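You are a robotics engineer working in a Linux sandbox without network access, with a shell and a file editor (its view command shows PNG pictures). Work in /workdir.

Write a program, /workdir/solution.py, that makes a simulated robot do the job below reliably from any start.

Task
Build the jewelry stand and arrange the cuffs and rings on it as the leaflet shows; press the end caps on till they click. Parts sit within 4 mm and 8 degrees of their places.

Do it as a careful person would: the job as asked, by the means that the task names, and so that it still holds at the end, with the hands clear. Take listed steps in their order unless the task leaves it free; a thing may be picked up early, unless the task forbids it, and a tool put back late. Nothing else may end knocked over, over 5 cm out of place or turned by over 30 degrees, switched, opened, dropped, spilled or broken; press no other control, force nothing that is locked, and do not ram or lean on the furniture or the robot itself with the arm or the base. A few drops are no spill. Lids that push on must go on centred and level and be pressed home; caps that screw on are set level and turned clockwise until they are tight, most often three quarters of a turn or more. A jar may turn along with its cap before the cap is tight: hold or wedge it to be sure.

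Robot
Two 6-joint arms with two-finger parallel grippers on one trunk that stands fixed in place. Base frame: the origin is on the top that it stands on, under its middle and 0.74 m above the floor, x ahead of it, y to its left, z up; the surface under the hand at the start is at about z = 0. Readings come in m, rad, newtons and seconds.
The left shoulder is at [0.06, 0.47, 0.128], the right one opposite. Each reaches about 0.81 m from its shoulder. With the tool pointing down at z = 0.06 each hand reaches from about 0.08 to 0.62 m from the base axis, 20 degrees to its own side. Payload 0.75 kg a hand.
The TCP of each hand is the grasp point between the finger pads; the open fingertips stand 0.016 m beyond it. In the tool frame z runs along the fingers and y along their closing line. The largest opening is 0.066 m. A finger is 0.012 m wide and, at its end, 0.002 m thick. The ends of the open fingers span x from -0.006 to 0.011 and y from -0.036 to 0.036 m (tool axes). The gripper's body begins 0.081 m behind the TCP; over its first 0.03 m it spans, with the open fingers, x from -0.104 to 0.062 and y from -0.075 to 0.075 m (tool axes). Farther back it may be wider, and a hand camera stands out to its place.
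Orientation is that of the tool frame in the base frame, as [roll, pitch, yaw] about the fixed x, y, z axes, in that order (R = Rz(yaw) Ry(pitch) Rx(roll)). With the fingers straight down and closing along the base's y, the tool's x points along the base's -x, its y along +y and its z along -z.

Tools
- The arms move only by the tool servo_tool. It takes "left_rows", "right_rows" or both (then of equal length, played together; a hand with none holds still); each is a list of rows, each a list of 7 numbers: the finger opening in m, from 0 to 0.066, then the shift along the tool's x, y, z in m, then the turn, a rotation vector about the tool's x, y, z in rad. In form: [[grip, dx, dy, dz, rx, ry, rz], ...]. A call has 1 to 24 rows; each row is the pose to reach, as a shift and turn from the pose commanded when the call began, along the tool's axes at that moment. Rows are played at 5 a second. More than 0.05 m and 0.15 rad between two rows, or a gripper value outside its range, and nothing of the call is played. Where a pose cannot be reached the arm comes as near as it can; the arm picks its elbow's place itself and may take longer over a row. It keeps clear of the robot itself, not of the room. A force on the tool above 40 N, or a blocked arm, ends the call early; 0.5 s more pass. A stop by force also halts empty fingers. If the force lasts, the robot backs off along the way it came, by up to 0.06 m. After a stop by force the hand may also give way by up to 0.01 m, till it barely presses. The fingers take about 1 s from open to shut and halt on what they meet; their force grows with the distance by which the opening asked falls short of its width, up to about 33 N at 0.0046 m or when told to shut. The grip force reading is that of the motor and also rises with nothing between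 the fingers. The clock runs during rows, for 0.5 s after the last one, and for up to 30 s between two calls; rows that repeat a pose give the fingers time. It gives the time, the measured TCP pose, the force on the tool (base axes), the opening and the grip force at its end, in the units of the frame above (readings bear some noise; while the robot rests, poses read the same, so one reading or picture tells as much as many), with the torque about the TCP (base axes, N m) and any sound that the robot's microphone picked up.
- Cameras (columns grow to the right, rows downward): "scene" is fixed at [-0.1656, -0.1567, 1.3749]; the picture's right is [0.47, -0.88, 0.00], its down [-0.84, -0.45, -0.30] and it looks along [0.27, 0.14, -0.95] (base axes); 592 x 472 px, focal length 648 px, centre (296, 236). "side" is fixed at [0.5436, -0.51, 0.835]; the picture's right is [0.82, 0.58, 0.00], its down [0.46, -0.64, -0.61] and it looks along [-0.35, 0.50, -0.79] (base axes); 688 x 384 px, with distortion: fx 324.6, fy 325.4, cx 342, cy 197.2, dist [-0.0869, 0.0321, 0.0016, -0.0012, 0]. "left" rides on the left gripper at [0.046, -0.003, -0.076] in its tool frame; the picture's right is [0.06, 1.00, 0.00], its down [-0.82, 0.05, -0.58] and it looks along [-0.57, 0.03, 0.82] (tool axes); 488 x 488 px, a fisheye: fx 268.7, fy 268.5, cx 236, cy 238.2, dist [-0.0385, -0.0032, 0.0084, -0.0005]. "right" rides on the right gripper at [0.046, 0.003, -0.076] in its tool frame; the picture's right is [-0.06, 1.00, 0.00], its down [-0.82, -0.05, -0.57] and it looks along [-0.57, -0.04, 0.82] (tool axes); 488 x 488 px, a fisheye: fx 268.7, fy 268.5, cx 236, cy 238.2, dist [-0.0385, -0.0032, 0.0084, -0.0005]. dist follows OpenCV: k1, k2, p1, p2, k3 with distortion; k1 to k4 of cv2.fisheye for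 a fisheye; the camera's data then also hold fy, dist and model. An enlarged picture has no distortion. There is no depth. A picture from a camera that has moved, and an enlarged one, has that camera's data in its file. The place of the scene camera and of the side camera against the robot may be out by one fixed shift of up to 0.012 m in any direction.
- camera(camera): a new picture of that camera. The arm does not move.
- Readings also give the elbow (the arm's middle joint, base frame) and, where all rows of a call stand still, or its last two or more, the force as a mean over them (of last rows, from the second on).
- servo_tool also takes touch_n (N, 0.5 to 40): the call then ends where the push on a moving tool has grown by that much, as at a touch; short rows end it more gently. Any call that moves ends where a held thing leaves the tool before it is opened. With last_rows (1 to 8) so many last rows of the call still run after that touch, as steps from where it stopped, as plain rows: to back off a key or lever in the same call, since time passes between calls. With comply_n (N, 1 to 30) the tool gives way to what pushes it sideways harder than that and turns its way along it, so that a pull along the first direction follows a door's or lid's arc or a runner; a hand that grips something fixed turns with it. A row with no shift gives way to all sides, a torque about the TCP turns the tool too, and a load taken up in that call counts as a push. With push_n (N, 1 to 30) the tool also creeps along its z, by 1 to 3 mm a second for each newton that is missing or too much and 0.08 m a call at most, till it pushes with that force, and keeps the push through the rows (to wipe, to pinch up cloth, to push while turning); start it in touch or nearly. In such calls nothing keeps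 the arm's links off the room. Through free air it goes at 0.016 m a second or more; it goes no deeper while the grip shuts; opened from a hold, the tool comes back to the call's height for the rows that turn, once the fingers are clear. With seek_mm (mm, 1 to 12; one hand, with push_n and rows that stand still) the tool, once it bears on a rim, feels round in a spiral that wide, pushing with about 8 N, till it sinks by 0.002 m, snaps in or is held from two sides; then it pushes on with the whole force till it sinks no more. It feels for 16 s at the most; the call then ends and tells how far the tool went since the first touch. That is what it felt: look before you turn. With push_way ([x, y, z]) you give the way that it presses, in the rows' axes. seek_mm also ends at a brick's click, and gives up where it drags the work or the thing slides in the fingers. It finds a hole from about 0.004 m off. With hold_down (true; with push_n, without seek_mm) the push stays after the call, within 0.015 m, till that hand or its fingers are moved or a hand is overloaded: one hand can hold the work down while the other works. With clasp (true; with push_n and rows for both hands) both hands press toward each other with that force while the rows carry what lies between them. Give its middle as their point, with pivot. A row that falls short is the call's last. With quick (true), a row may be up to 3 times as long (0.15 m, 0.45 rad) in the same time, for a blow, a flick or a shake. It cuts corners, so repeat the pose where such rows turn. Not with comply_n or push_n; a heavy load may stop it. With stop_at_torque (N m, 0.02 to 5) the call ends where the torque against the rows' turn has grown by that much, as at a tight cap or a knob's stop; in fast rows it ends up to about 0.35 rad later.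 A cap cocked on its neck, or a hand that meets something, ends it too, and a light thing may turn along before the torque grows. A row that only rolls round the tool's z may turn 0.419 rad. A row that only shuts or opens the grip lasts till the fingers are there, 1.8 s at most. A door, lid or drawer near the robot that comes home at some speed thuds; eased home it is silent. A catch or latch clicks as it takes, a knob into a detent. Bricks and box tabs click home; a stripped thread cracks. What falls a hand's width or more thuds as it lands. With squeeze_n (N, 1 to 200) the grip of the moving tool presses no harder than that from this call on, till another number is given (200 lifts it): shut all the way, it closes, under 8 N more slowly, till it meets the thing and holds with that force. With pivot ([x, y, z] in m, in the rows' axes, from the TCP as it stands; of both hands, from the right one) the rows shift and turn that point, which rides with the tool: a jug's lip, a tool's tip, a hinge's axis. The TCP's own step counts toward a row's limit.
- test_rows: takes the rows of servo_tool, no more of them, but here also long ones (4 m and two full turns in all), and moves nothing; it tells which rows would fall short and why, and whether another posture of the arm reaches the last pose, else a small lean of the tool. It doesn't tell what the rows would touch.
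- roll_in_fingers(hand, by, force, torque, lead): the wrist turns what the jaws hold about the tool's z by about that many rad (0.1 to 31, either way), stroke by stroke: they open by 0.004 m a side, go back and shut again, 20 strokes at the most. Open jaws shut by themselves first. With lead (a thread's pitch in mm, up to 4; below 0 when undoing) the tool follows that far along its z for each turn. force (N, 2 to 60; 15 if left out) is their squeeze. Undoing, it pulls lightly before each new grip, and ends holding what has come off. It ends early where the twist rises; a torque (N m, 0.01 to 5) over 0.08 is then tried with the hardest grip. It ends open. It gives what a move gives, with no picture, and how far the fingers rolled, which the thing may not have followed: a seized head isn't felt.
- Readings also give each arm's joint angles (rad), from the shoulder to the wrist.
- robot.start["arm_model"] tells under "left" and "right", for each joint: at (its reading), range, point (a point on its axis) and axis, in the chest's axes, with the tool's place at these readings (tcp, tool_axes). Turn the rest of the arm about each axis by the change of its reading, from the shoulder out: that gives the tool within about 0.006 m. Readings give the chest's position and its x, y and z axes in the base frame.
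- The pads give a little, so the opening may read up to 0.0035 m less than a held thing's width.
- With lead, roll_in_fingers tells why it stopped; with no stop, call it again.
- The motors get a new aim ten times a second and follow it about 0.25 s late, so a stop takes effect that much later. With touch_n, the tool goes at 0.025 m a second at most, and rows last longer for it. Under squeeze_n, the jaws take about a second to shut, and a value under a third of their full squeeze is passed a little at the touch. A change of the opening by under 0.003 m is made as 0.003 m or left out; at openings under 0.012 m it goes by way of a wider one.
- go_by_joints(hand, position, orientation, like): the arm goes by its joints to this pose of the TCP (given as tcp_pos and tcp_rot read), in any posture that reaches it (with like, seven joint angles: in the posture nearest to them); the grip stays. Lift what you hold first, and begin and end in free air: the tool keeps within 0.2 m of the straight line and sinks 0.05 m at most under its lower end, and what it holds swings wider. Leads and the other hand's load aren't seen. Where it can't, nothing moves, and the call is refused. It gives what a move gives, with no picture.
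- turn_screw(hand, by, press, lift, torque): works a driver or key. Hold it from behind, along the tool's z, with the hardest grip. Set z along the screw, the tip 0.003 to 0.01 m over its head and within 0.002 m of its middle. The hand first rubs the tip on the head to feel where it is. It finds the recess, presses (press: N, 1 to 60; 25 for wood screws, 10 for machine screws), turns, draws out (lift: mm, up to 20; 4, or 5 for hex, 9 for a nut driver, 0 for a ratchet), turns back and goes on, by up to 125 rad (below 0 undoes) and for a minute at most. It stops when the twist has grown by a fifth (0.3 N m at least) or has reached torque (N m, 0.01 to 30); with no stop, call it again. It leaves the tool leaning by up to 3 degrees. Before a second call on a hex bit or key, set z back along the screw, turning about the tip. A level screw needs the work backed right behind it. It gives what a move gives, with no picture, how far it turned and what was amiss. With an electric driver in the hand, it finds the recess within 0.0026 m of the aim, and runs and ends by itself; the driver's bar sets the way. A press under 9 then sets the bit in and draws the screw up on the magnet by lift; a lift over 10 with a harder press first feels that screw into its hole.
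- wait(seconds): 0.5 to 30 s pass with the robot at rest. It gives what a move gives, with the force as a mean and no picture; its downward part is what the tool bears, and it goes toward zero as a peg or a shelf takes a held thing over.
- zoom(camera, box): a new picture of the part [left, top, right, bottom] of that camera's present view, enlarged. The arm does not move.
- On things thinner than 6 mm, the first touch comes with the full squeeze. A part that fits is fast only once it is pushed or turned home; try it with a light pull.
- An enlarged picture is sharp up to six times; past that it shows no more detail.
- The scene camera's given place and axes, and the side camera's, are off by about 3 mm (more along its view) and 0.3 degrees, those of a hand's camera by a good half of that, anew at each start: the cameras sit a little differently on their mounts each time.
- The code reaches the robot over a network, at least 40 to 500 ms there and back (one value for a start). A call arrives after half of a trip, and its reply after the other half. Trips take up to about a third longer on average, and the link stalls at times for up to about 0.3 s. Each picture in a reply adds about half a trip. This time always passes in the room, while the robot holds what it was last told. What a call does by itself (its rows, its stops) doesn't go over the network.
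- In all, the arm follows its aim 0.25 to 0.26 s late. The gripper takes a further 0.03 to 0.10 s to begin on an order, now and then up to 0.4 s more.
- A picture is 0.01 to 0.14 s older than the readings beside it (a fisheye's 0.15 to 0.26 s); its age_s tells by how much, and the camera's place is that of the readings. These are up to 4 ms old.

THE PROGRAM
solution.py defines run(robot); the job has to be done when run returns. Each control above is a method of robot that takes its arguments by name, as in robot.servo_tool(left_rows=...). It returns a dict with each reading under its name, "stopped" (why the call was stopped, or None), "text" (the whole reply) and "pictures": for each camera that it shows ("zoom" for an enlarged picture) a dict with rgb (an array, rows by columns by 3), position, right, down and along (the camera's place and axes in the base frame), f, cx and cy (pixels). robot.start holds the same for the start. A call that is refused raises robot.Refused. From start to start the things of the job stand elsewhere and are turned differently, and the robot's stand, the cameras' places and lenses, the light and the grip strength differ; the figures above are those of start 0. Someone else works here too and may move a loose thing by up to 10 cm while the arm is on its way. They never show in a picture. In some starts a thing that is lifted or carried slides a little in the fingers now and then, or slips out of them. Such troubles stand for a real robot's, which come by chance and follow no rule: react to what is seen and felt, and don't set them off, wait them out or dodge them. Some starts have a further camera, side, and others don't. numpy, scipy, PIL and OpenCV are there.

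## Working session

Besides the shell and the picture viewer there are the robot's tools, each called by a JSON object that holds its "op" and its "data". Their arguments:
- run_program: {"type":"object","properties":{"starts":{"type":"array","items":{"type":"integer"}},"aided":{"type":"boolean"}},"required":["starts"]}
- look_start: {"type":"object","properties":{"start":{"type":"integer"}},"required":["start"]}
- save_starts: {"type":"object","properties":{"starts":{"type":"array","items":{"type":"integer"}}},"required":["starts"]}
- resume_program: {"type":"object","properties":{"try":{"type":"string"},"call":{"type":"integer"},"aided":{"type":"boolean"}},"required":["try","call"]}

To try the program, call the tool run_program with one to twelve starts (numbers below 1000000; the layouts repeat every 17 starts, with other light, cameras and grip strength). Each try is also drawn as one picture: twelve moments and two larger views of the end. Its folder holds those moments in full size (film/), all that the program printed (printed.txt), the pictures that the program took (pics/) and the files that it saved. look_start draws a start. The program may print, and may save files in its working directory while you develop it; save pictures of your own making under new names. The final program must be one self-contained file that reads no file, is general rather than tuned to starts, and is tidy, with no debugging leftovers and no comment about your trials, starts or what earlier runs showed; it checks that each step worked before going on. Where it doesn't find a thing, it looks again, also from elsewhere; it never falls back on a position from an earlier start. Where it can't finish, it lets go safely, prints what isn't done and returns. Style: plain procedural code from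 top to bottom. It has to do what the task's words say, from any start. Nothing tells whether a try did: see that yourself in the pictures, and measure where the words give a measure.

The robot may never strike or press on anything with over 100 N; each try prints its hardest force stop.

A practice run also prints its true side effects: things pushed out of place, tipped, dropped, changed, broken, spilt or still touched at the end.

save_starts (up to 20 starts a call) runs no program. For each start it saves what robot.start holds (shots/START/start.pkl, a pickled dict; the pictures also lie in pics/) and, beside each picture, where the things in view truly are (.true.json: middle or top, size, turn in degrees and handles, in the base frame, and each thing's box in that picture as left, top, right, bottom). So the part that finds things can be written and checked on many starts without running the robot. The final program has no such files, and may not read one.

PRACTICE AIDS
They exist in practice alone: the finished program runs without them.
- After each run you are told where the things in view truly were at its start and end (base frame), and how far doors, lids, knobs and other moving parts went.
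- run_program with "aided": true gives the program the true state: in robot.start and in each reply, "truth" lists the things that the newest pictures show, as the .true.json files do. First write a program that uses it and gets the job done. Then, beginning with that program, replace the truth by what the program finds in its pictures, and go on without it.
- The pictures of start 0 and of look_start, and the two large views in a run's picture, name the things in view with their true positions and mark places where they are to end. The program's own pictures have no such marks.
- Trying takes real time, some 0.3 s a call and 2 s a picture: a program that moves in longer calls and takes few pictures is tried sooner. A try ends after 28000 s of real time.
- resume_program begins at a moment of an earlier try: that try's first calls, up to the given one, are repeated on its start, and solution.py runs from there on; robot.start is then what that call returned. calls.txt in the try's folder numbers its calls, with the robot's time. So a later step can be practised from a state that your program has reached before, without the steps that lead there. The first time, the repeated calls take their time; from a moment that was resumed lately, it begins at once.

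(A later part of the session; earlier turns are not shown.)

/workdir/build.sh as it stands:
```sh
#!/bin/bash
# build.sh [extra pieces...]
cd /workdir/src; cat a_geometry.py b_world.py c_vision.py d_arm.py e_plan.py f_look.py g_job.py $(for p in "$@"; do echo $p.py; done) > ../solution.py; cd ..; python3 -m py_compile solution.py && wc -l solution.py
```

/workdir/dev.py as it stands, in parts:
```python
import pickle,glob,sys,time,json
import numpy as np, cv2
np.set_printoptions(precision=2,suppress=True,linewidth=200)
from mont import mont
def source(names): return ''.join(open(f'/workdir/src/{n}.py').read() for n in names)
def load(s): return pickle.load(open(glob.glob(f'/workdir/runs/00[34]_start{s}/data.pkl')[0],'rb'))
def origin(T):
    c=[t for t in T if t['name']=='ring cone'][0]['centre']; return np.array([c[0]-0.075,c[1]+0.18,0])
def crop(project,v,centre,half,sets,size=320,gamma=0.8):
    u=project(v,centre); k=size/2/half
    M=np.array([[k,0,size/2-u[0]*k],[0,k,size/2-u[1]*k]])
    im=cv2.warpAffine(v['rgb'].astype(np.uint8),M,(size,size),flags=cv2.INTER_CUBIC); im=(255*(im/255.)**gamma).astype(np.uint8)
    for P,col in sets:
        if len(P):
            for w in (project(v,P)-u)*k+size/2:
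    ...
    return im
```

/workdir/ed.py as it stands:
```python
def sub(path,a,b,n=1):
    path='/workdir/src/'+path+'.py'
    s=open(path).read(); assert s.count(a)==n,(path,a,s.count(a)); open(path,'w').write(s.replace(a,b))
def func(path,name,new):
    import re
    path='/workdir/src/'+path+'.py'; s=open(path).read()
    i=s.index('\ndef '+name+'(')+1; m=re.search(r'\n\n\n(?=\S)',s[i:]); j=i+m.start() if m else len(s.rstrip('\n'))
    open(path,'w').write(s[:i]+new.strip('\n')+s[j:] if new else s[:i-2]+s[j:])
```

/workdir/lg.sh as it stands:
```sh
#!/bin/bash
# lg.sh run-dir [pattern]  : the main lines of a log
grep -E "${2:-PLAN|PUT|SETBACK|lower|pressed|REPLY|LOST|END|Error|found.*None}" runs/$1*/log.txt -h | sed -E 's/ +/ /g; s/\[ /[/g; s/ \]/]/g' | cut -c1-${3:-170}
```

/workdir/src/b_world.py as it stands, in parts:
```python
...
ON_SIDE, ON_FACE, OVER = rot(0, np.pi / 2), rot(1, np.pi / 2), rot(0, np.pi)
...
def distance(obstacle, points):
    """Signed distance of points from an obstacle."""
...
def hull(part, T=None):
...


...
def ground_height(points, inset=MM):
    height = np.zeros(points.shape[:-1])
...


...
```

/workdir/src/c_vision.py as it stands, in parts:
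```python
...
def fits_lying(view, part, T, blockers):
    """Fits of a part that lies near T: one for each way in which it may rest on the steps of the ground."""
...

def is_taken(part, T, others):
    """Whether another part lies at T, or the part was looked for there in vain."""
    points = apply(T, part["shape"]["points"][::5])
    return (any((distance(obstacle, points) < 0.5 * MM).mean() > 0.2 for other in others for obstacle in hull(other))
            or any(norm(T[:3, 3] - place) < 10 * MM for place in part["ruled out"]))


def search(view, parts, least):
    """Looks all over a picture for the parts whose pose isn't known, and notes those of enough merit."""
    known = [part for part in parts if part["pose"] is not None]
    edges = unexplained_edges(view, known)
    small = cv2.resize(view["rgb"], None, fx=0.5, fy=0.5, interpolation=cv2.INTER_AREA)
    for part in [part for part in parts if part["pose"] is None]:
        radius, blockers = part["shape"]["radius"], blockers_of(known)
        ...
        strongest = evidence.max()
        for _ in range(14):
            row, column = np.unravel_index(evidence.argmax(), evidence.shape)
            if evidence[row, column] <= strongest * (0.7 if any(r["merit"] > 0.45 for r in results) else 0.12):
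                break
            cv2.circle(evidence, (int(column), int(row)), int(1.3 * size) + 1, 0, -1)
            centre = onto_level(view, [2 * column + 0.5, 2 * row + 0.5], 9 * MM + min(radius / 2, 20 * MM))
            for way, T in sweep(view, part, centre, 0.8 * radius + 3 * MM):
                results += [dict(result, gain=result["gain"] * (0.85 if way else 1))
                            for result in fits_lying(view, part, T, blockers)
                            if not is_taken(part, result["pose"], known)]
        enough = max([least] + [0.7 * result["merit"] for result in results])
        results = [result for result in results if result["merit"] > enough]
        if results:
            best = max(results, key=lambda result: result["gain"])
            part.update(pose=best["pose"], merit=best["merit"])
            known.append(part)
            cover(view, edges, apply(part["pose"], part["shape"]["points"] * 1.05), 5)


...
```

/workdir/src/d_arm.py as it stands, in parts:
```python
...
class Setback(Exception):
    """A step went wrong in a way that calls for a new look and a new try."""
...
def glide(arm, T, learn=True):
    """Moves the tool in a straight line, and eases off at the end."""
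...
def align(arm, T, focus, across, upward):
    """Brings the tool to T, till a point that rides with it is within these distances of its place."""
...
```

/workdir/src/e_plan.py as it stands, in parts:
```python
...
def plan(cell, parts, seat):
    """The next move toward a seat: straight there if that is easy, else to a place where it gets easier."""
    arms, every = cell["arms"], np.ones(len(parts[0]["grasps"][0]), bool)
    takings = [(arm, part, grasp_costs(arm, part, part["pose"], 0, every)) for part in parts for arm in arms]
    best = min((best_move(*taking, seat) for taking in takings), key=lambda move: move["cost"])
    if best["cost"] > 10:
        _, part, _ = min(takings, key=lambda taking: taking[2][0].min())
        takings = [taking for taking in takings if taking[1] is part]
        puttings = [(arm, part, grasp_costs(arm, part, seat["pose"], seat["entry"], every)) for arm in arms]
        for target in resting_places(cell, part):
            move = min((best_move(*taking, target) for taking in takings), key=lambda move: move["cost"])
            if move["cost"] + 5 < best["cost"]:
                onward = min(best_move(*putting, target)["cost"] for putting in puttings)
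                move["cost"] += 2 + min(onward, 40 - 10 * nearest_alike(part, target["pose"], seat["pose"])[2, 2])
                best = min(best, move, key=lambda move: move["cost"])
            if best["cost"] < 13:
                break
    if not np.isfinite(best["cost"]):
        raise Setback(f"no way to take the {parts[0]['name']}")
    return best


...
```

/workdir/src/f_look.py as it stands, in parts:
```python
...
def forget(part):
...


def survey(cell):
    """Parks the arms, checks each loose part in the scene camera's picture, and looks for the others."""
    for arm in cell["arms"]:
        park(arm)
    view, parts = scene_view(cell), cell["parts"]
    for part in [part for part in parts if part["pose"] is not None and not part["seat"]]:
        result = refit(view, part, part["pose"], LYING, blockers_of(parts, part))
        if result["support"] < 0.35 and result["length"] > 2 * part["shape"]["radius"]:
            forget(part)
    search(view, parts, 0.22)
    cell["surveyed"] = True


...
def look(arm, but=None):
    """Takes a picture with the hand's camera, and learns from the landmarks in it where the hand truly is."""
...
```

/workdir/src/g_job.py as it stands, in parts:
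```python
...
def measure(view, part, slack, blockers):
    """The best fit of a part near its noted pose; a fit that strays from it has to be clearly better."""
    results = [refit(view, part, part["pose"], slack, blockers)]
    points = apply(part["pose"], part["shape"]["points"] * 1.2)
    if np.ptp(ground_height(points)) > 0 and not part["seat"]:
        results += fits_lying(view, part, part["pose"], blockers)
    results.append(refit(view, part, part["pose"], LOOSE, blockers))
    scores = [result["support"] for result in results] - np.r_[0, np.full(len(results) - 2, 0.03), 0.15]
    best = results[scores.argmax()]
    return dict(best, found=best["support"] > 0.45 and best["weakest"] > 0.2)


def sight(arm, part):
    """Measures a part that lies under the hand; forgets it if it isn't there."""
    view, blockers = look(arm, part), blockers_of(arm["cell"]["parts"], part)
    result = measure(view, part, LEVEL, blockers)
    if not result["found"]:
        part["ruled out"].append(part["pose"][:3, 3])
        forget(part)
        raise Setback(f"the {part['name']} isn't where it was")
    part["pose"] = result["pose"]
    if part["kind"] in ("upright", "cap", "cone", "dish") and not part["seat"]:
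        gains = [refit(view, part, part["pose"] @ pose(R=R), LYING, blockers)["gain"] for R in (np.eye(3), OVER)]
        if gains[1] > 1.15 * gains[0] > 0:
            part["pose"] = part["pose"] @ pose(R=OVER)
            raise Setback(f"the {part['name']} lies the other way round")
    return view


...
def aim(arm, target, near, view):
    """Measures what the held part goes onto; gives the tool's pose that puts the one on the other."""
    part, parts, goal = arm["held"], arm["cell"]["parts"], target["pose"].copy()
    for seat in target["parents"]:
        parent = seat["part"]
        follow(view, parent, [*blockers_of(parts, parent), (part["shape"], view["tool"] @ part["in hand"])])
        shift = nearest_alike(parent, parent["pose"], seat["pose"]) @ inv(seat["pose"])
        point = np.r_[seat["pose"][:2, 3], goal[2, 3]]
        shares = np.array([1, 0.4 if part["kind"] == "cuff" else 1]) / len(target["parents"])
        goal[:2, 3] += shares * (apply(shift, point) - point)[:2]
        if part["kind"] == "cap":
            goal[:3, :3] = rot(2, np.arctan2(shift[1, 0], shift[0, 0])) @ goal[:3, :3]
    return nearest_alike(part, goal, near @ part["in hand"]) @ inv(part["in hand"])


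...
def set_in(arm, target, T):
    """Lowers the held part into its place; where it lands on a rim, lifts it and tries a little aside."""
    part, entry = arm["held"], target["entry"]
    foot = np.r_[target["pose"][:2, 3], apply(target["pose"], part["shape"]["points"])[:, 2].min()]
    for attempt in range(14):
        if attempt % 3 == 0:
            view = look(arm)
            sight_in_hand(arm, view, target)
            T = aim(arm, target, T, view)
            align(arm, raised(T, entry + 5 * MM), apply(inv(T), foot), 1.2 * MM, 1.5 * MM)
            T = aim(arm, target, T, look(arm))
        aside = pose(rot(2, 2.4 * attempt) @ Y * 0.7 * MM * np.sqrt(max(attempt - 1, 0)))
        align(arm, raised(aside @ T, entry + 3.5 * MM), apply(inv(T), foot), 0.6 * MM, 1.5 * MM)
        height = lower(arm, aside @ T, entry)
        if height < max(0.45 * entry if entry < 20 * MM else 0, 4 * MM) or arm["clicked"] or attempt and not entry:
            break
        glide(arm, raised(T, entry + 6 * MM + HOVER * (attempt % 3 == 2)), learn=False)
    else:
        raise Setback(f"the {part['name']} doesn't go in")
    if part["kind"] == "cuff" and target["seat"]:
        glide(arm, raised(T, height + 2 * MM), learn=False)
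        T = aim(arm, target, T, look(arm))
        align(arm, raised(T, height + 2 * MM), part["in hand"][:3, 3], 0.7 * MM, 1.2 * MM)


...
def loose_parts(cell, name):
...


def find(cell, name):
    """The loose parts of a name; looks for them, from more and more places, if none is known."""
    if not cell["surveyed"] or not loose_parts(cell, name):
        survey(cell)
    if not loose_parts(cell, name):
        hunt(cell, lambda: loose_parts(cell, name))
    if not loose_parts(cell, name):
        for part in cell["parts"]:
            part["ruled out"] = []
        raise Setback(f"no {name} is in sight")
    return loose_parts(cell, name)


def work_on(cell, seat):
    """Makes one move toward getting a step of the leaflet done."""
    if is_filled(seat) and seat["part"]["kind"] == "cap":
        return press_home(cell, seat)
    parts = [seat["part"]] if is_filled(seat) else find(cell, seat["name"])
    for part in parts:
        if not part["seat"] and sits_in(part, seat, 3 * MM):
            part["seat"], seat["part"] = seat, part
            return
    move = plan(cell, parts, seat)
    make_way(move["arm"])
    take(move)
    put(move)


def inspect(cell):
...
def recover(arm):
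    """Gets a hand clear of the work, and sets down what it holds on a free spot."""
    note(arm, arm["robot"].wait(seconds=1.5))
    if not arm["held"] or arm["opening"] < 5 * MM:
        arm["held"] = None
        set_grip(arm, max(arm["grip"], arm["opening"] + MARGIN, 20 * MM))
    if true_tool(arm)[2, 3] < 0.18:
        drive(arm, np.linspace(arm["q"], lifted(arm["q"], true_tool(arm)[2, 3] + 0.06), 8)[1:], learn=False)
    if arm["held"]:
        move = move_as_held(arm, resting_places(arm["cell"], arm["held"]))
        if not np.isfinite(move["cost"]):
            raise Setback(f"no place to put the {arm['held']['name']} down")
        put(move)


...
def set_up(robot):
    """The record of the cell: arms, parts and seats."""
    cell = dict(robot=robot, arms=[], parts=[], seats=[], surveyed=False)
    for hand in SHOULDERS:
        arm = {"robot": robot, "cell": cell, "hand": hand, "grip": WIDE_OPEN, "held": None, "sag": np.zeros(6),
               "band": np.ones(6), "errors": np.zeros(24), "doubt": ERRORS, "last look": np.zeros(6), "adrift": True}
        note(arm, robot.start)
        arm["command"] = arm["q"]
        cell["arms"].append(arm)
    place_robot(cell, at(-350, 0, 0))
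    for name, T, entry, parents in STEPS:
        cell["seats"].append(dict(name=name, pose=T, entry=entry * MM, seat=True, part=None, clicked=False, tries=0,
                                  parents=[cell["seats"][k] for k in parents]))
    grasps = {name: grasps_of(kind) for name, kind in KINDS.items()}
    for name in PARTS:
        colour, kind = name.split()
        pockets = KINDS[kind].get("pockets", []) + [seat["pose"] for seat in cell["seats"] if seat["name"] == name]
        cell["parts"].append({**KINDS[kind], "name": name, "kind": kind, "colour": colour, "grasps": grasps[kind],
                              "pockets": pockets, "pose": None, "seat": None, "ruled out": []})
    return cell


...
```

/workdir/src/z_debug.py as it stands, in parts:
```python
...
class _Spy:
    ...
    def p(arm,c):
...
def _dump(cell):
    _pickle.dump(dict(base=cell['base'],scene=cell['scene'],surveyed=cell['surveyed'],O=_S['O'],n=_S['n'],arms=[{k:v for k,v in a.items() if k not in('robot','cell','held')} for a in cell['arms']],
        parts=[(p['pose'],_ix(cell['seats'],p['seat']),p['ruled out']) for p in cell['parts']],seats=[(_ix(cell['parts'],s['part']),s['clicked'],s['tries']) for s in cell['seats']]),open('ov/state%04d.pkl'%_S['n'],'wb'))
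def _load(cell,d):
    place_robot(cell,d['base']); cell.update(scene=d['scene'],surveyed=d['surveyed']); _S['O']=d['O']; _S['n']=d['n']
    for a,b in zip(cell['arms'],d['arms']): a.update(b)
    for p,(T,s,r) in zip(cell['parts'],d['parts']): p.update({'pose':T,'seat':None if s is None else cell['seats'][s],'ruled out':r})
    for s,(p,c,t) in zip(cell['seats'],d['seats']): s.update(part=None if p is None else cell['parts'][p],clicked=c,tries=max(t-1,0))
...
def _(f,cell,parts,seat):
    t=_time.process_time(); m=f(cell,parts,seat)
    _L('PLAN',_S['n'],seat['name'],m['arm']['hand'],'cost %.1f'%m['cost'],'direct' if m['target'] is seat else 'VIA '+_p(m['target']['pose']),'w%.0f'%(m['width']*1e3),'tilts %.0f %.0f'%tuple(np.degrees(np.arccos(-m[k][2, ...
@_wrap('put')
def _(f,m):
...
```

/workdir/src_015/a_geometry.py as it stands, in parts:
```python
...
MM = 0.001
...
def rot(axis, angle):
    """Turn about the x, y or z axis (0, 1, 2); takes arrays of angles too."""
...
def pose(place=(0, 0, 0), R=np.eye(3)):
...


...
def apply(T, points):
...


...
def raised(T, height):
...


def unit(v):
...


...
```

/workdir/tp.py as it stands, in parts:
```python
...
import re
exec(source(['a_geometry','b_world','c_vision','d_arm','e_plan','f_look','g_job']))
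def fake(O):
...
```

```bash
cd /workdir && python3 st.py 020; ./lg.sh 020_start1029 "found silver cuff|sight.*silver cuff|PLAN.*silver" 250; ./lg.sh 020_start1023 "sight.*upright|found walnut up" 220 | head -12
```

```text
020_start1021 uprL@65:11,11,12,-1 uprL@138:1 barL@173:-0 LOST@177 LOST@180 capL@209:-0 press@248:-0,PT14 capL@275:0 press@308:1,PT19 cufR@335:0 cufR@385:2 cufR@424:1 cufR@466:1 conR@501:11,11,11,12,0 conR@567:0 rinR@602:0 LOST@605 LOST@609 rinR@642:-0 LOST@646 LOST@650 rinR@694:-0 LOST@701 rinR@728:1 LOST@732 LOST@735 disR@766:13,12,12,13,2 1346 END calls 865 cpu 87 real 1302
020_start1023 uprL@71:12,11,12,0 uprL@136: 
   SETBACK 140 the walnut upright isn't where it was
   s164 uprL@164:12,12,13,12,0 LOST@171 
   REPLY 172 None ["left hand out of reach, approached as far as the arm can: row 1 (row 1: the arm would meet the robot's body; short by 0.004 m and 0.0
   
   REPLY 173 None ["left hand out of reach, approached as far as the arm can: row 2 (row 2: the arm would meet the robot's body; short by 0.005 m and 0.0
   barL@236:-0 capR@269:8,-0 press@311:1,PT20 capL@336:0 press@370:0,PT16 cufL@400:2 cufR*@439:2 cufL@472:-0 cufR@516:1 cufR@563:0 conR@602:12,0 conR@648:12,0 rinR@688:1 LOST@691 LOST@694 rinR@721:-0 rinR@761:-0 LOST@767 rinR@800:-1 disL@840:-1 1317 END calls 893 cpu 79 real 1252
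020_start1029 uprL@64:12,-0 uprL@100:11,11,11,-1 barL@160:0 capL@198:-1 press@234:1,PT15 capL@266:9,9,9,0 press@335:0,PT14 cufR*@360:2 cufL@389:1 cufL@445: 
   SETBACK 449 the silver cuff isn't where it was
   s466 cufL@466: 
   SETBACK 470 the silver cuff isn't where it was
   s487 none:silvercuff s490 none:silvercuff s493 cufL@494: 
   SETBACK 498 the silver cuff isn't where it was
   s515 none:silvercuff s518 
   SETBACK 519 no way to take the silver cuff
   s533 none:silvercuff s536 
   SETBACK 537 no way to take the silver cuff
   s551 none:silvercuff s554 none:silvercuff s557 none:silvercuff s560 cufL@562: 
   SETBACK 566 the silver cuff isn't where it was
   s583 none:silvercuff s586 
   SETBACK 587 no way to take the silver cuff
   s601 none:silvercuff s604 
   SETBACK 605 no way to take the silver cuff
   1037 END calls 609 cpu 191 real 1020
4 found silver cuff [-212.4 -34.9 8.1][19. 89. -160.] m0.47 err[-0.4 -0. 0.1] tilt 89/90
692 PLAN 445 silver cuff left cost 6.5 direct w56 tilts 39 50 0.2s
701 sight 449 silver cuff 0.44/0.41 0.44/0.41 moved [0. 0. 0. 0. 0. 0.] None 
718 found silver cuff [-209.7 -34.6 19.1][-0. 0. 7.] m0.23 err[6.3 0.4 15.1] tilt 0/90
718 PLAN 466 silver cuff left cost 0.9 direct w56 tilts 10 10 0.2s
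734 sight 470 silver cuff 0.23/0.20 0.28/0.23 moved [0. 0. 0. 0. 0. 0.] None 
751 found silver cuff None m0.23 
764 found silver cuff None m0.23 
778 found silver cuff [-67.1 90.3 48.2][-0. 0. -0.] m0.38 err[148.9 125.3 44.2] tilt 0/90
792 PLAN 494 silver cuff left cost 1.0 direct w56 tilts 10 10 0.1s
802 sight 498 silver cuff 0.11/0.08 0.29/0.17 0.25/0.06 0.26/0.17 moved [0. 0. 0. 0. 0. 0.] None 
820 found silver cuff None m0.38 
834 found silver cuff [59.4 94.3 47.9][-0. -0. 8.] m0.34 err[275.4 129.3 43.9] tilt 0/90
854 found silver cuff None m0.34 
866 found silver cuff [59.6 94.3 47.9][-0. -0. 8.] m0.34 err[275.6 129.3 43.9] tilt 0/90
887 found silver cuff None m0.34 
900 found silver cuff None m0.34 
912 found silver cuff None m0.34 
927 found silver cuff [-206.6 -20.9 16.8][-82. 90. 69.] m0.38 err[5.9 16. 8.8] tilt 90/90
940 PLAN 562 silver cuff left cost 4.9 direct w56 tilts 50 40 0.2s
950 sight 566 silver cuff 0.18/0.16 0.20/0.14 0.19/0.12 0.18/0.13 0.19/0.13 0.20/0.08 moved [0. 0. 0. 0. 0. 0.] None 
968 found silver cuff None m0.38 
981 found silver cuff [59.7 94.4 47.9][0. -0. 8.] m0.34 err[275.7 129.4 43.9] tilt 0/90
1002 found silver cuff None m0.34 
1016 found silver cuff [59.5 94.3 48.][-0. -0. 7.] m0.34 err[275.5 129.3 44.] tilt 0/90
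4 found walnut upright [-263.1 219.5 7.9][100. 89. -91.] m0.64 err[-0.1 0.5 -0.1] tilt 90/90
4 found walnut upright [67. 329.1 63.9][-0. 0. 142.] m0.54 err[0. 0.1 -0.1] tilt 0/0
125 sight 74 walnut upright 0.71/0.67 0.71/0.68 0.71/0.68 0.57/0.51 moved [0.5 -0.3 -0.4 -0.1 -0.1 0.2] [67.6 328.8 63.5][-0. 0. 142.] err[0.6 -0.2 -0.5] tilt 0/0 flip 0.49
128 sight 77 walnut upright 0.67/0.64 0.67/0.64 0.67/0.64 0.57/0.47 moved [0.2 -0. -0.1 -0.1 0.1 0.] [67.7 328.8 63.3][-0. 0. 142.] err[0.7 -0.2 -0.7] tilt 0/0 flip 0.50
202 sight 136 walnut upright 0.74/0.71 0.74/0.70 moved [0. -0.7 -0.2 0.2 -0.1 0.] [35. -87.2 70.8][-0. 0. 90.] err[-0. -1.2 -0.2] tilt 0/0 
212 sight 140 walnut upright 0.03/0.03 0.32/0.26 moved [0. 0. 0. 0. 0. 0.] None 
230 found walnut upright [-319.5 235.1 8.][89. 88. -101.] m0.66 err[0.5 1.1 -0.] tilt 90/90
244 sight 168 walnut upright 0.82/0.80 0.84/0.79 0.83/0.81 0.72/0.54 moved [0.1 1.3 -0.2 0.1 0. -0.3] [-319.4 236.3 7.7][88. 89. -103.] err[0.6 2.3 -0.3] tilt 90/90 flip 0.58
247 sight 171 walnut upright 0.84/0.82 0.85/0.83 0.85/0.82 0.75/0.61 moved [0.6 0.2 -0.1 0.2 -0.2 0.1] [-318.7 236.6 7.6][93. 89. -98.] err[1.3 2.6 -0.4] tilt 90/90 flip 0.63
331 sight 236 walnut upright 0.79/0.79 0.80/0.79 moved [-0.8 1.2 -0.2 0.1 0. -0.1] [35.3 84.8 70.8][0. -0. -90.] err[0.3 -1.2 -0.2] tilt 0/0 
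```

```bash
cd /workdir && for s in 1021 1023; do ./lg.sh 020_start$s "inspect|after press|pressed" 200; done; cat runs/020*/log.txt | grep -o "sight [0-9]* [a-z]* [a-z]*.*flip.*" | awk '{printf "%s:%s ", $4, $NF}'
```

```text
443 pressed True right 11 [35.9 -85.4 131.4] 5:[-0.1 0.6 0.] 11:[-0.2 -0.4 -0.3] 5:[-0.6 -1.4 -1.] 14:[-0.8 -1.6 -1.1] 5:[-0.6 -1.4 -1.]
449 after press [34.9 -86.8 123.9][1. 1. -90.] err[-0.1 -0.8 0.9] tilt 1/0
527 pressed True left 11 [36.4 84.8 132.2] 5:[0.6 -0.5 -0.1] 9:[-0.4 1.8 -0.2] 16:[-0.7 1.4 -0.4] 19:[-0.8 1.2 -1.3] 3:[-0.6 1.3 -1.1]
535 after press [34.9 86.5 123.8][-0. -1. 91.] err[-0.1 0.5 0.8] tilt 1/0
1346 inspect walnut upright True 0.66/0.66/2 0.71/0.69/1 0.62/0.54/3 0.85/0.68/3 [0.2 0.3 -0.4] err[0.2 0.3 -0.4] tilt 1/0
1346 inspect walnut upright True 0.73/0.59/3 0.74/0.45/2 0.74/0.72/2 0.00/0.00/0 [0.9 -0.5 -0.3] err[0.9 -1.5 -0.3] tilt 0/0
1346 inspect velvet bar True 0.63/0.59/2 0.63/0.60/1 0.62/0.59/2 0.55/0.41/0 [1.4 -0.8 -0.9] err[1.4 -0.8 -0.9] tilt 1/15
1346 inspect gold cap True 0.79/0.74/7 0.85/0.83/4 0.77/0.69/7 0.82/0.80/7 [0.1 -0.1 -1.1] err[0.1 -0.1 -0.1] tilt 1/0
1346 inspect gold cap True 0.78/0.74/7 0.84/0.83/7 0.70/0.58/7 0.00/0.00/0 [0.1 0.5 -1.] err[0.1 -0.5 0.] tilt 1/0
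1346 inspect gold cuff True 0.71/0.59/6 0.76/0.73/6 0.64/0.61/6 0.57/0.48/1 [-1.3 1.1 1.1] err[-0.2 0.1 0.6] tilt 1/4
1346 inspect silver cuff True 0.62/0.49/6 0.62/0.61/7 0.66/0.56/6 0.43/0.27/2 [-1.4 1. 1.2] err[-0.4 -1. 0.7] tilt 1/4
1346 inspect black cuff True 0.63/0.59/7 0.67/0.53/7 0.66/0.57/6 0.72/0.47/3 [0.4 -1.4 0.7] err[-0.5 -0.5 0.2] tilt 1/4
1346 inspect teal cuff True 0.60/0.54/6 0.62/0.42/5 0.80/0.77/6 0.78/0.72/4 [-0.5 -0.6 0.8] err[-0.5 -0.6 0.3] tilt 0/4
1346 inspect walnut cone True 0.79/0.74/1 0.70/0.53/2 0.64/0.42/2 0.69/0.45/2 [0.1 0.5 -0.1] err[0.1 -0.5 -0.1] tilt 0/0
1346 inspect walnut cone True 0.00/0.00/0 0.36/0.25/0 0.52/0.43/1 0.58/0.49/2 [2.2 1.7 0.1] err[1.2 -0.3 0.1] tilt 0/5
1346 inspect gold ring True 0.89/0.84/3 0.85/0.77/4 0.83/0.77/4 0.83/0.73/5 [1.1 1.3 -0.1] err[0.1 -0.7 -0.6] tilt 1/0
1346 inspect silver ring True 0.73/0.30/2 0.65/0.63/1 0.69/0.62/5 0.74/0.68/5 [1.3 1.9 0.1] err[0.3 -0.1 -0.4] tilt 0/0
1346 inspect red ring True 0.63/0.58/6 0.74/0.71/6 0.68/0.61/7 0.69/0.64/7 [0.2 1.4 0.2] err[0.2 -0.6 -0.3] tilt 1/0
1346 inspect green ring True 0.64/0.28/1 0.74/0.63/4 0.62/0.56/6 0.67/0.61/7 [1.3 2.7 0.1] err[0.3 -0.3 -0.4] tilt 1/0
1346 inspect pink dish True 0.69/0.67/8 0.61/0.59/8 0.64/0.47/4 0.64/0.48/6 [0.2 0.2 0.2] err[0.2 0.2 0.2] tilt 0/0
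469 pressed True right 21 [36.9 -85.7 131.8] 5:[-0.9 -1.2 -0.1] 11:[0.3 -0.4 -0.2] 16:[-0.6 -1.3 -0.9] 20:[-0.5 -0.8 -1.2] 6:[-0.2 -1.2 -1.]
475 after press [35.7 -86.8 123.4][0. 2. -90.] err[0.7 -0.8 0.4] tilt 2/0
554 pressed True left 11 [35.3 83.7 132.1] 5:[0.4 -0.6 0.2] 10:[-0.5 0.8 -0.2] 16:[-0.9 1. -1.1] 16:[-0.9 1. -1.1] 5:[-0.8 1.5 -1.]
561 after press [34.9 85.8 125.2][-0. -0. 90.] err[-1.1 0.8 2.2] tilt 1/0
1317 inspect walnut upright True 0.57/0.54/2 0.00/0.00/0 0.67/0.48/3 0.56/0.55/2 [0.7 0.8 -0.7] err[-0.3 0.8 -0.7] tilt 0/0
1317 inspect walnut upright True 0.72/0.51/3 0.85/0.74/2 0.78/0.77/1 0.73/0.72/3 [0.6 -1. -0.4] err[-0.4 -1. -0.4] tilt 0/0
1317 inspect velvet bar True 0.76/0.74/2 0.65/0.63/1 0.60/0.50/1 0.91/0.89/1 [1.9 -1.2 -0.8] err[0.9 -0.2 -0.8] tilt 30/15
1317 inspect gold cap True 0.73/0.68/7 0.86/0.84/3 0.78/0.69/7 0.66/0.56/4 [0.5 -0.2 -0.7] err[-0.5 -0.2 0.3] tilt 1/0
1317 inspect gold cap True 0.77/0.75/7 0.84/0.77/7 0.75/0.70/6 0.77/0.72/7 [0.5 -0.6 -0.2] err[-0.5 -0.6 0.8] tilt 1/0
1317 inspect gold cuff True 0.76/0.72/6 0.79/0.74/6 0.63/0.59/6 0.69/0.62/6 [-0.4 -1. 0.4] err[-0.2 -1.1 -0.1] tilt 3/3
1317 inspect silver cuff True 0.65/0.52/6 0.66/0.61/7 0.43/0.32/6 0.66/0.62/6 [-0.4 -0.4 1.3] err[-0.4 -0.4 0.8] tilt 1/3
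1317 inspect black cuff True 0.67/0.63/6 0.69/0.54/5 0.72/0.63/6 0.70/0.62/6 [-0.7 -0.3 0.6] err[0.3 -0.2 0.1] tilt 1/3
1317 inspect teal cuff True 0.65/0.59/6 0.68/0.59/3 0.79/0.65/4 0.74/0.66/5 [-0.3 -0.7 0.7] err[-0.2 -0.7 0.2] tilt 2/3
1317 inspect walnut cone True 0.78/0.54/2 0.88/0.78/2 0.71/0.42/2 0.68/0.29/2 [0.9 3. -1.2] err[-0.1 1. -1.2] tilt 2/5
1317 inspect walnut cone True 0.47/0.45/1 0.72/0.68/1 0.53/0.44/1 0.73/0.59/2 [0.4 0.4 -0.1] err[0.4 -0.6 -0.1] tilt 1/0
1317 inspect gold ring True 0.63/0.44/3 0.76/0.65/3 0.00/0.00/0 0.62/0.44/3 [0.4 1.1 -1.7] err[0.4 0.1 -2.2] tilt 3/0
1317 inspect silver ring True 0.86/0.80/2 0.88/0.76/1 0.82/0.56/2 0.80/0.55/2 [0.8 -0.2 -1.] err[0.8 -2.2 -1.5] tilt 2/0
1317 inspect red ring True 0.72/0.67/6 0.63/0.57/7 0.67/0.56/3 0.65/0.53/6 [1.4 1.9 0.1] err[-0.6 -1.1 -0.4] tilt 1/0
1317 inspect green ring True 0.71/0.65/6 0.65/0.53/6 0.75/0.72/7 0.67/0.62/7 [1.2 1.7 0.] err[0.2 0.7 -0.5] tilt 0/0
1317 inspect pink dish True 0.69/0.65/8 0.64/0.60/8 0.63/0.49/5 0.60/0.45/5 [0.3 -1.3 -0.1] err[-0.7 -1.3 -0.1] tilt 0/0
upright:0.53 upright:0.57 upright:0.82 upright:0.95 cap:0.33 cap:0.26 cap:0.35 cap:0.37 cone:-0.12 cone:-0.33 cone:-0.29 cone:-0.40 dish:0.96 dish:1.04 upright:0.49 upright:0.50 upright:0.58 upright:0.63 cap:0.41 cap:0.36 cap:0.40 cap:0.34 cone:-0.14 cone:-0.17 cone:-0.39 cone:-0.45 dish:0.58 dish:0.60 upright:0.49 upright:0.50 upright:0.57 upright:0.53 cap:0.42 cap:0.32 cap:0.41 cap:0.36 
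```

```bash
cd /workdir && cat > hop.py <<'E'
import sys,re,glob,numpy as np
for a in sys.argv[1:]:
  for d in sorted(glob.glob('/workdir/runs/%s*'%a)):
    name=None
    for l in open(d+'/log.txt'):
        w=l.split()
        if len(w)>1 and w[1]=='PLAN':
            name=w[4] if 'VIA' not in l and w[4] in('upright','cone','dish','cap') else None
            if name: print('\n',d[-9:],name,w[5][0],l.split('tilts')[1].split()[1],end=': ')
        if len(w)>1 and w[1]=='lower' and name and 'err' in l:
            v=[np.array(x.split(),float) for x in re.findall(r'\[([^\]]*)\]',l)]
            t=v[0]-v[2]; goal={'upright':[(35,86),(35,-86)],'cap':[(35,86),(35,-86)],'cone':[(-42,-25),(-42,-80)],'dish':[(-36,60)]}[name]
            g=min(goal,key=lambda g:np.hypot(*(t[:2]-g)))
            print('%s(%.1f %.1f|%d %d t%s)'%('ok' if float(w[3])<4 else '',*(v[0][:2]-g),*np.round(t[:2]-g),l.split('/')[-1].strip()),end=' ')
E
python3 hop.py 020 015 | grep -v " cap "; python3 - <<'E'
import pickle,glob
for d in sorted(glob.glob('/workdir/runs/0[12][05]_*')):
    f=sorted(glob.glob(d+'/ov/[0-9]*.pkl'))
    if not f: continue
    s=pickle.load(open(f[-1],'rb')); t=s['truth']
    if not t: continue
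    t=t['things'] if isinstance(t,dict) else t
    print(d[-13:],[([round((a-b)*1e3) for a,b in zip(x['centre'],s['O'])][:2],x['tilt']) for x in t if ('cone' in x['name'] or 'dish' in x['name']) and x['centre'][0]-s['O'][0]<0])
E
```

```text
 start1021 upright l 30: (0.6 0.1|1 0 t1) (-0.8 -0.1|-1 0 t1) (1.7 -1.3|2 -1 t1) ok(0.0 -0.3|0 0 t0) 
 start1021 upright l 50: ok(0.4 -0.6|0 0 t0) 
 start1021 cone r 10: (1.4 1.0|1 1 t2) (1.3 1.5|1 2 t3) (2.3 1.0|2 1 t5) (0.4 0.2|0 0 t2) ok(0.6 0.3|0 1 t1) 
 start1021 cone r 10: ok(0.6 1.1|0 1 t0) 
 start1021 dish r 20: (0.5 1.3|0 2 t1) (0.5 1.1|0 2 t2) (1.0 0.4|1 1 t2) (-0.3 1.0|0 1 t3) ok(0.8 0.1|0 0 t0) 
 start1023 upright l 30: (0.6 -1.9|1 -1 t0) (0.4 -2.0|1 -1 t1) (0.9 -2.2|1 0 t1) ok(-0.1 -0.4|0 0 t0) 
 start1023 upright l 50: 
 start1023 upright l 50: (0.8 -1.1|1 1 t1) (0.8 -1.4|1 1 t1) (1.3 -2.3|2 0 t2) (-1.4 -0.6|-2 1 t1) ok(1.1 -2.4|1 -1 t1) 
 start1023 cone r 20: (0.6 1.4|0 1 t2) ok(0.8 1.0|0 1 t2) 
 start1023 cone r 10: (0.8 1.3|0 1 t0) ok(0.8 0.9|0 1 t0) 
 start1023 dish l 10: ok(1.0 -0.7|1 0 t0) 
 start1029 upright l 30: (0.4 -1.2|1 0 t1) ok(-0.1 -1.5|0 0 t0) 
 start1029 upright l 0: (1.4 -2.3|2 -1 t1) (2.0 -2.2|2 -1 t0) (1.1 -0.2|1 1 t0) ok(0.4 -1.2|0 0 t1) 
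 15_start0 upright l 30: ok(0.1 -0.7|0 0 t1) 
 15_start0 upright l 0: ok(0.6 -0.8|0 0 t1) 
 15_start0 cone r 10: (0.4 0.3|1 0 t0) (-0.3 -0.5|0 -1 t1) (1.9 1.6|2 1 t1) (0.5 2.8|1 2 t1) ok(0.5 0.2|1 0 t0) 
 15_start0 cone r 10: (0.9 1.3|0 0 t0) ok(0.7 1.3|0 0 t0) 
 15_start0 dish l 10: (-0.2 -0.7|0 -2 t0) ok(1.5 0.0|1 -1 t1) 
 15_start4 upright l 30: (1.1 -1.2|1 -1 t1) (0.5 -0.8|1 -1 t0) (2.4 -2.6|2 -2 t1) ok(-0.5 0.2|0 0 t1) 
 15_start4 upright l 0: ok(0.2 -1.6|0 0 t0) 
 15_start4 cone r 10: ok(0.5 0.0|0 -1 t1) 
 15_start4 cone r 10: ok(0.9 1.5|0 0 t0) 
 15_start4 dish l 10: ok(0.6 -0.6|1 -1 t0) 
 15_start6 upright r 50: ok(0.3 0.6|0 0 t1) 
 15_start6 upright l 10: (0.8 0.0|1 -1 t0) (0.8 -0.6|1 -1 t1) ok(0.4 -0.1|0 -1 t1) 
 15_start6 cone r 10: ok(0.5 0.9|0 0 t0) 
 15_start6 cone r 10: ok(0.8 1.4|0 1 t0) 
 15_start6 dish l 10: ok(0.4 -0.5|1 -1 t1) 
 15_start6 dish l 10: ok(0.1 -1.1|0 0 t0) 
 15_start6 dish l 10: ok(1.0 -0.9|1 -1 t0) 
ns/015_start0 [([-42, -77], 7), ([-41, -24], 2), ([-35, 59], 0)]
ns/015_start4 [([-41, -78], 4), ([-42, -25], 0), ([-35, 59], 0)]
ns/015_start6 [([-42, -79], 0), ([-42, -24], 0), ([-35, 59], 0)]
020_start1021 [([-41, -78], 5), ([-42, -24], 0), ([-36, 60], 0)]
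020_start1023 [([-42, -79], 0), ([-41, -23], 5), ([-35, 60], 0)]
020_start1029 [([-175, 101], 0)]
```

```bash
cd /workdir && python3 - <<'E'
import cv2,numpy as np
a=cv2.imread('runs/020_start1029/ov/449.jpg'); b=cv2.imread('runs/020_start1029/ov/518.jpg')
cv2.imwrite('v/a.png',np.hstack([a[150:750,150:850],b[150:750,150:850]]))
E
```

```text
(no output)
```

View /workdir/v/a.png

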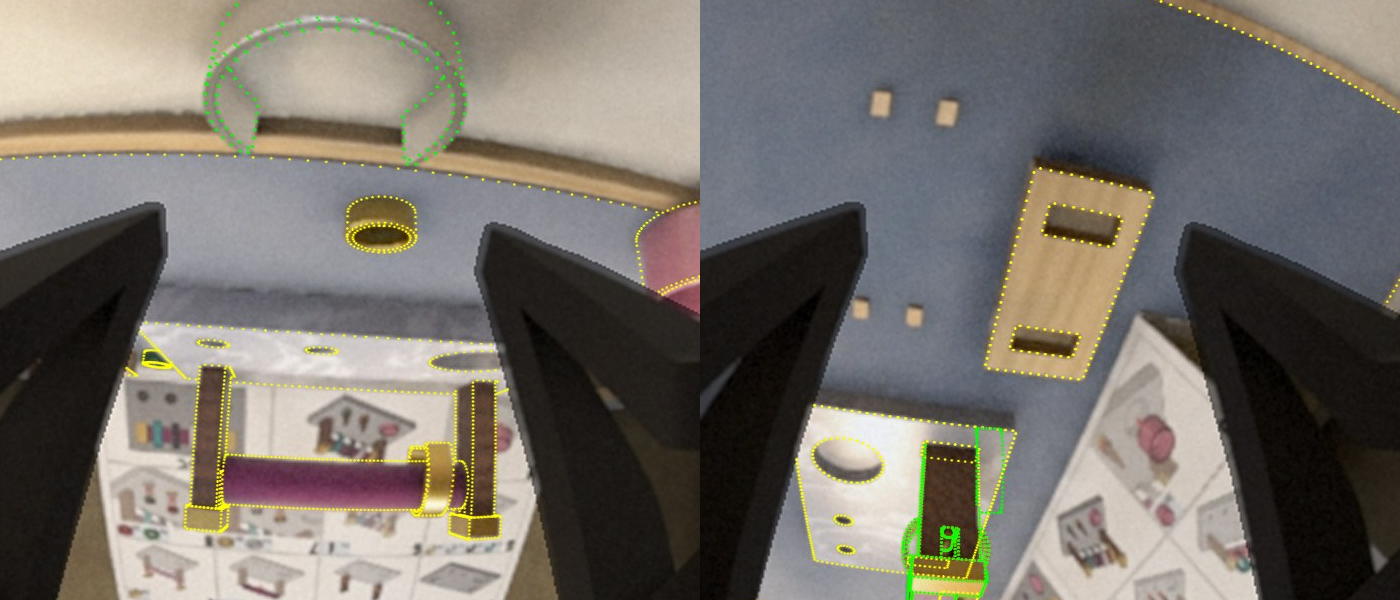

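```bash
cd /workdir && cat > e3.py <<'E'
from ed import *
sub('g_job','''    return dict(best, found=best["support"] > 0.45 and best["weakest"] > 0.2)''','''    return dict(best, found=scores.max() > 0.33 and best["weakest"] > 0.17)''')
sub('g_job','''        part["ruled out"].append(part["pose"][:3, 3])
        forget(part)
''','''        rule_out(part)
''')
sub('g_job','''        if gains[1] > 1.15 * gains[0] > 0:''','''        if gains[1] * odds(part, part["pose"] @ pose(R=OVER)) > 1.12 * gains[0] * odds(part, part["pose"]) > 0:''')
sub('g_job','''        shares = np.array([1, 0.4 if part["kind"] == "cuff" else 1]) / len(target["parents"])
''','''        shares = np.array(dict(cuff=(1, 0.4), ring=(0, 0)).get(part["kind"], (1, 1))) / len(target["parents"])
''')
sub('g_job','''    for attempt in range(14):
''','''    inward = unit((arm["shoulder"] - T)[:3, 3] * [1, 1, 0]) * 0.4 * MM * (entry < 20 * MM)
    for attempt in range(14):
''')
sub('g_job','''aside = pose(rot(2''','''aside = pose(inward + rot(2''')
sub('g_job','''    if part["kind"] == "cuff" and target["seat"]:
        glide(arm, raised(T, height + 2 * MM), learn=False)
        T = aim(arm, target, T, look(arm))
        align(arm, raised(T, height + 2 * MM), part["in hand"][:3, 3], 0.7 * MM, 1.2 * MM)
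''','''    if part["kind"] in ("cuff", "ring") and target["seat"]:
        glide(arm, raised(T, height + 2 * MM), learn=False)
        T = aim(arm, target, T, look(arm))
        align(arm, raised(T, height + 2 * MM), part["in hand"][:3, 3], 0.7 * MM, 1.2 * MM)
''')
sub('g_job','''        for part in cell["parts"]:
            part["ruled out"] = []
        raise''','''        for part in cell["parts"]:
            part["ruled out"] = part["ruled out"][1:]
        raise''')
sub('g_job','''    if not arm["held"] or arm["opening"] < 5 * MM:
        arm["held"] = None
''','''    if arm["held"] and arm["opening"] < 5 * MM:
        arm["held"]["fallen"], arm["held"] = True, None
    if not arm["held"]:
''')
sub('g_job','''"seat": None, "ruled out": []})''','''"seat": None, "ruled out": [], "fallen": False})''')
sub('g_job','''    move = plan(cell, parts, seat)
''','''    move = plan(cell, parts, seat)
    if not np.isfinite(move["cost"]):
        for part in loose_parts(cell, seat["name"]):
            rule_out(part)
        raise Setback(f"no way to take the {seat['name']}")
''')
sub('e_plan','''    if not np.isfinite(best["cost"]):
        raise Setback(f"no way to take the {parts[0]['name']}")
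''','')
sub('f_look','''def survey(cell):''','''def rule_out(part):
    """Forgets a part's pose, and notes that a find at this place came to nothing."""
    part["ruled out"].append(part["pose"][:3, 3])
    forget(part)


def survey(cell):''')
func('c_vision','is_taken','''
def is_taken(part, T, others):
    """Whether another part lies at T."""
    points = apply(T, part["shape"]["points"][::5])
    return any((distance(obstacle, points) < 0.5 * MM).mean() > 0.2 for other in others for obstacle in hull(other))


def odds(part, T):
    """How readily a pose is believed: less where a find came to nothing, or where only a fall would leave it."""
    letdowns = sum(norm(T[:3, 3] - place) < 10 * MM for place in part["ruled out"])
    upside_down = T[2, 2] < -0.7 and part["kind"] not in ("bar", "ring")
    return 0.7 ** (letdowns + (upside_down and not part["fallen"]))
''')
sub('c_vision','''                results += [dict(result, gain=result["gain"] * (0.85 if way else 1))
                            for result in fits_lying(view, part, T, blockers)
                            if not is_taken(part, result["pose"], known)]
''','''                for result in fits_lying(view, part, T, blockers):
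                    belief = odds(part, result["pose"]) * (0.75 if ground_height(result["pose"][:3, 3]) > 20 * MM else 1)
                    if not is_taken(part, result["pose"], known):
                        results.append(dict(result, merit=result["merit"] * belief,
                                            gain=result["gain"] * belief * (0.85 if way else 1)))
''')
sub('z_debug',"""    t=_time.process_time(); m=f(cell,parts,seat)
""","""    t=_time.process_time(); m=f(cell,parts,seat)
    if not np.isfinite(m['cost']): return m
""")
sub('z_debug',"p['ruled out']) for p","p['ruled out'],p['fallen']) for p")
sub('z_debug',"for p,(T,s,r) in zip(cell['parts'],d['parts']): p.update({'pose':T,","for p,(T,s,r,*x) in zip(cell['parts'],d['parts']): p.update({'fallen':any(x),'pose':T,")
E
python3 e3.py; ./build.sh z_debug; cat tq.py; cat i1.py | head -30; cat tp.py
```

```text
1858 solution.py
import tp
from tp import *
def mock(arm,path,learn=True): arm['q']=path[-1]; arm['rows']=arm.get('rows',0)+len(path); arm['low']=true_tool(arm,path)[:,2,3]
tp.drive=mock
for s in map(int,sys.argv[1:]):
    O,P=pickle.load(open(f'v/found{s}.pkl','rb')); cell=fake(O); truth=load(s)['truth']; out=[]; t0=time.time()
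    for p,T in zip(cell['parts'],P):
        p['pose']=T
        if T is not None and norm(err(p,truth,O)[0])>10: p['pose']=None
    for arm in cell['arms']:
        side=np.sign(SHOULDERS[arm['hand']][1,3])
        if s<3: out.append(str([len(vantages(arm,np.array([x,side*y,20])*MM,0.19)) for x,y in ((-40,60),(-20,20),(-60,0),(-130,260))]+[len(vantages(arm,apply(cell['base'],np.array([x,side*y,10])*MM),0.18)) for x,y in ((430, 330), (400, 140), (260, 300), (250, 80), (100, 220), (300, 480))]))
    for seat in cell['seats']:
        for k in range(3):
            L=loose_parts(cell,seat['name'])
            if not L: out.append('-'); break
            try:
                m=plan(cell,L,seat); arm=m['arm']; part=m['part']
                for a in cell['arms']:
                    if a is not arm: park(a)
                arm['opening']=m['width']+MARGIN
                travel(arm,joints_for(arm,raised(m['take'],clearing_height(part,part['pose'],m['take'])+HOVER)))
                part['in hand']=inv(m['take'])@part['pose']; part['pose']=None; arm['held']=part
                travel(arm,joints_for(arm,raised(m['put'],m['target']['entry']+4*MM+HOVER))); arm['held']=None
                part['pose']=m['put']@part['in hand']
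            except Setback as e: out.append('%s:%s'%(seat['name'],e)); arm['held']=None; break
            out.append('%s%s%s:%.0f(%.0f,%.0f)'%(seat['name'].split()[1][:2],arm['hand'][0].upper(),'' if m['target'] is seat else '*',m['cost'],*[np.degrees(np.arccos(-m[k][2,2])) for k in('take','put')]))
            if m['target'] is seat: part['seat']=seat; break
    print(s,O[:2]*1e3,'%.0fs'%(time.time()-t0),'rows',sum(a.get('rows',0) for a in cell['arms']),*out,flush=True)
from dev import *
exec(source('a_geometry b_world c_vision d_arm e_plan f_look g_job'.split()))
from PIL import Image
def pic(p):
    d=json.load(open(p+'.json')); d['rgb']=np.array(Image.open(p+'.png').convert('RGB')); return d
if __name__=='__main__':
    p=pic('runs/011_start0/pics/091_left'); print({k:v for k,v in p.items() if k!='rgb'})
    mount=pose(np.array([46.2,-3,-75.9])*MM,Rotation.from_euler('xyz',[-35,0,86.5],degrees=True).as_matrix())
    im=p['rgb'][150:260,155:325]; im=(255*(im/255.)**0.6).astype(np.uint8)
    cv2.imwrite('v/a.png',cv2.resize(im,None,fx=6,fy=6,interpolation=cv2.INTER_CUBIC)[...,::-1])
from dev import *
import re
exec(source(['a_geometry','b_world','c_vision','d_arm','e_plan','f_look','g_job']))
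def fake(O):
    global go_by_joints
    go_by_joints=lambda arm,q:arm.update(q=q,command=q,adrift=False,opening=0.066)
    cell=set_up(None); place_robot(cell,pose(-O)); return cell
def err(p,truth,O):
    T=p['pose']; c=apply(T,np.array([0,0,0.004*(p['kind']=='cuff')]))
    cand=[t for t in truth if p['kind'] in t['name'].replace('earring','').replace('ring cone','cone') and (p['kind'] not in('cuff','ring') or p['colour'] in t['name'])]
    t=min(cand,key=lambda t:norm(np.array(t['centre'])-O-c)); return (c-np.array(t['centre'])+O)*1e3,t
def getview(a):
    if a.isdigit():
        s=int(a); d=load(s); O=origin(d['truth']); cell=fake(O)
        v=stitch(d['scene'],[t for t in d['tiles'] if t],pickle.load(open('ba.pkl','rb'))[1][s])
    else:
        s=int(a.split('start')[1])%17; d=load(s); O=origin(d['truth']); cell=fake(O)
        w=pickle.load(open(sorted(glob.glob(f'runs/{a}/view*.pkl'))[0],'rb'))
        v=make_view(dict(rgb=w['rgb'],f=w['f'][0],cx=w['centre'][0]+.5,cy=w['centre'][1]+.5),w['T'])
    keep_to_work_area(cell,v); return s,d,O,cell,v
if __name__=='__main__':
  ims=[]
  for a in sys.argv[1:]:
    s,d,O,cell,v=getview(a); t0=time.time(); parts=cell['parts']
    search(v,parts,0.22); line=[]
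    for p in parts:
        if p['pose'] is None: line.append(p['name']+' NONE'); continue
        T=p['pose']; e,t=err(p,d['truth'],O); tilt=np.degrees(np.arccos(np.clip(T[2,2],-1,1)))
        if norm(e)>2.5 or (p['kind']!='bar' and min(abs(tilt-t['tilt']),abs(180-tilt-t['tilt'])+99*(p['kind']!='ring'))>5) or p['merit']<0.3:
            line.append('\n    %s m%.2f e%s tilt %.0f/%d'%(p['name'],p['merit'],e.round(1),tilt,t['tilt']))
            ims.append(crop(project,v,T[:3,3],max(30,p['shape']['radius']*1.3/pixel_size(v,T[:3,3])),[(outline(p['shape'],T,v['T'][:3,3])[0],(0,255,0))],240))
    print(a,'%.0fs'%(time.time()-t0),'min %.2f'%min(p.get('merit',0) for p in parts),*line,flush=True)
    if a.isdigit(): pickle.dump((O,[p['pose'] for p in parts]),open(f'v/found{s}.pkl','wb'))
  if ims: mont(ims[:24],'v/m%s.png'%sys.argv[1],6)
```

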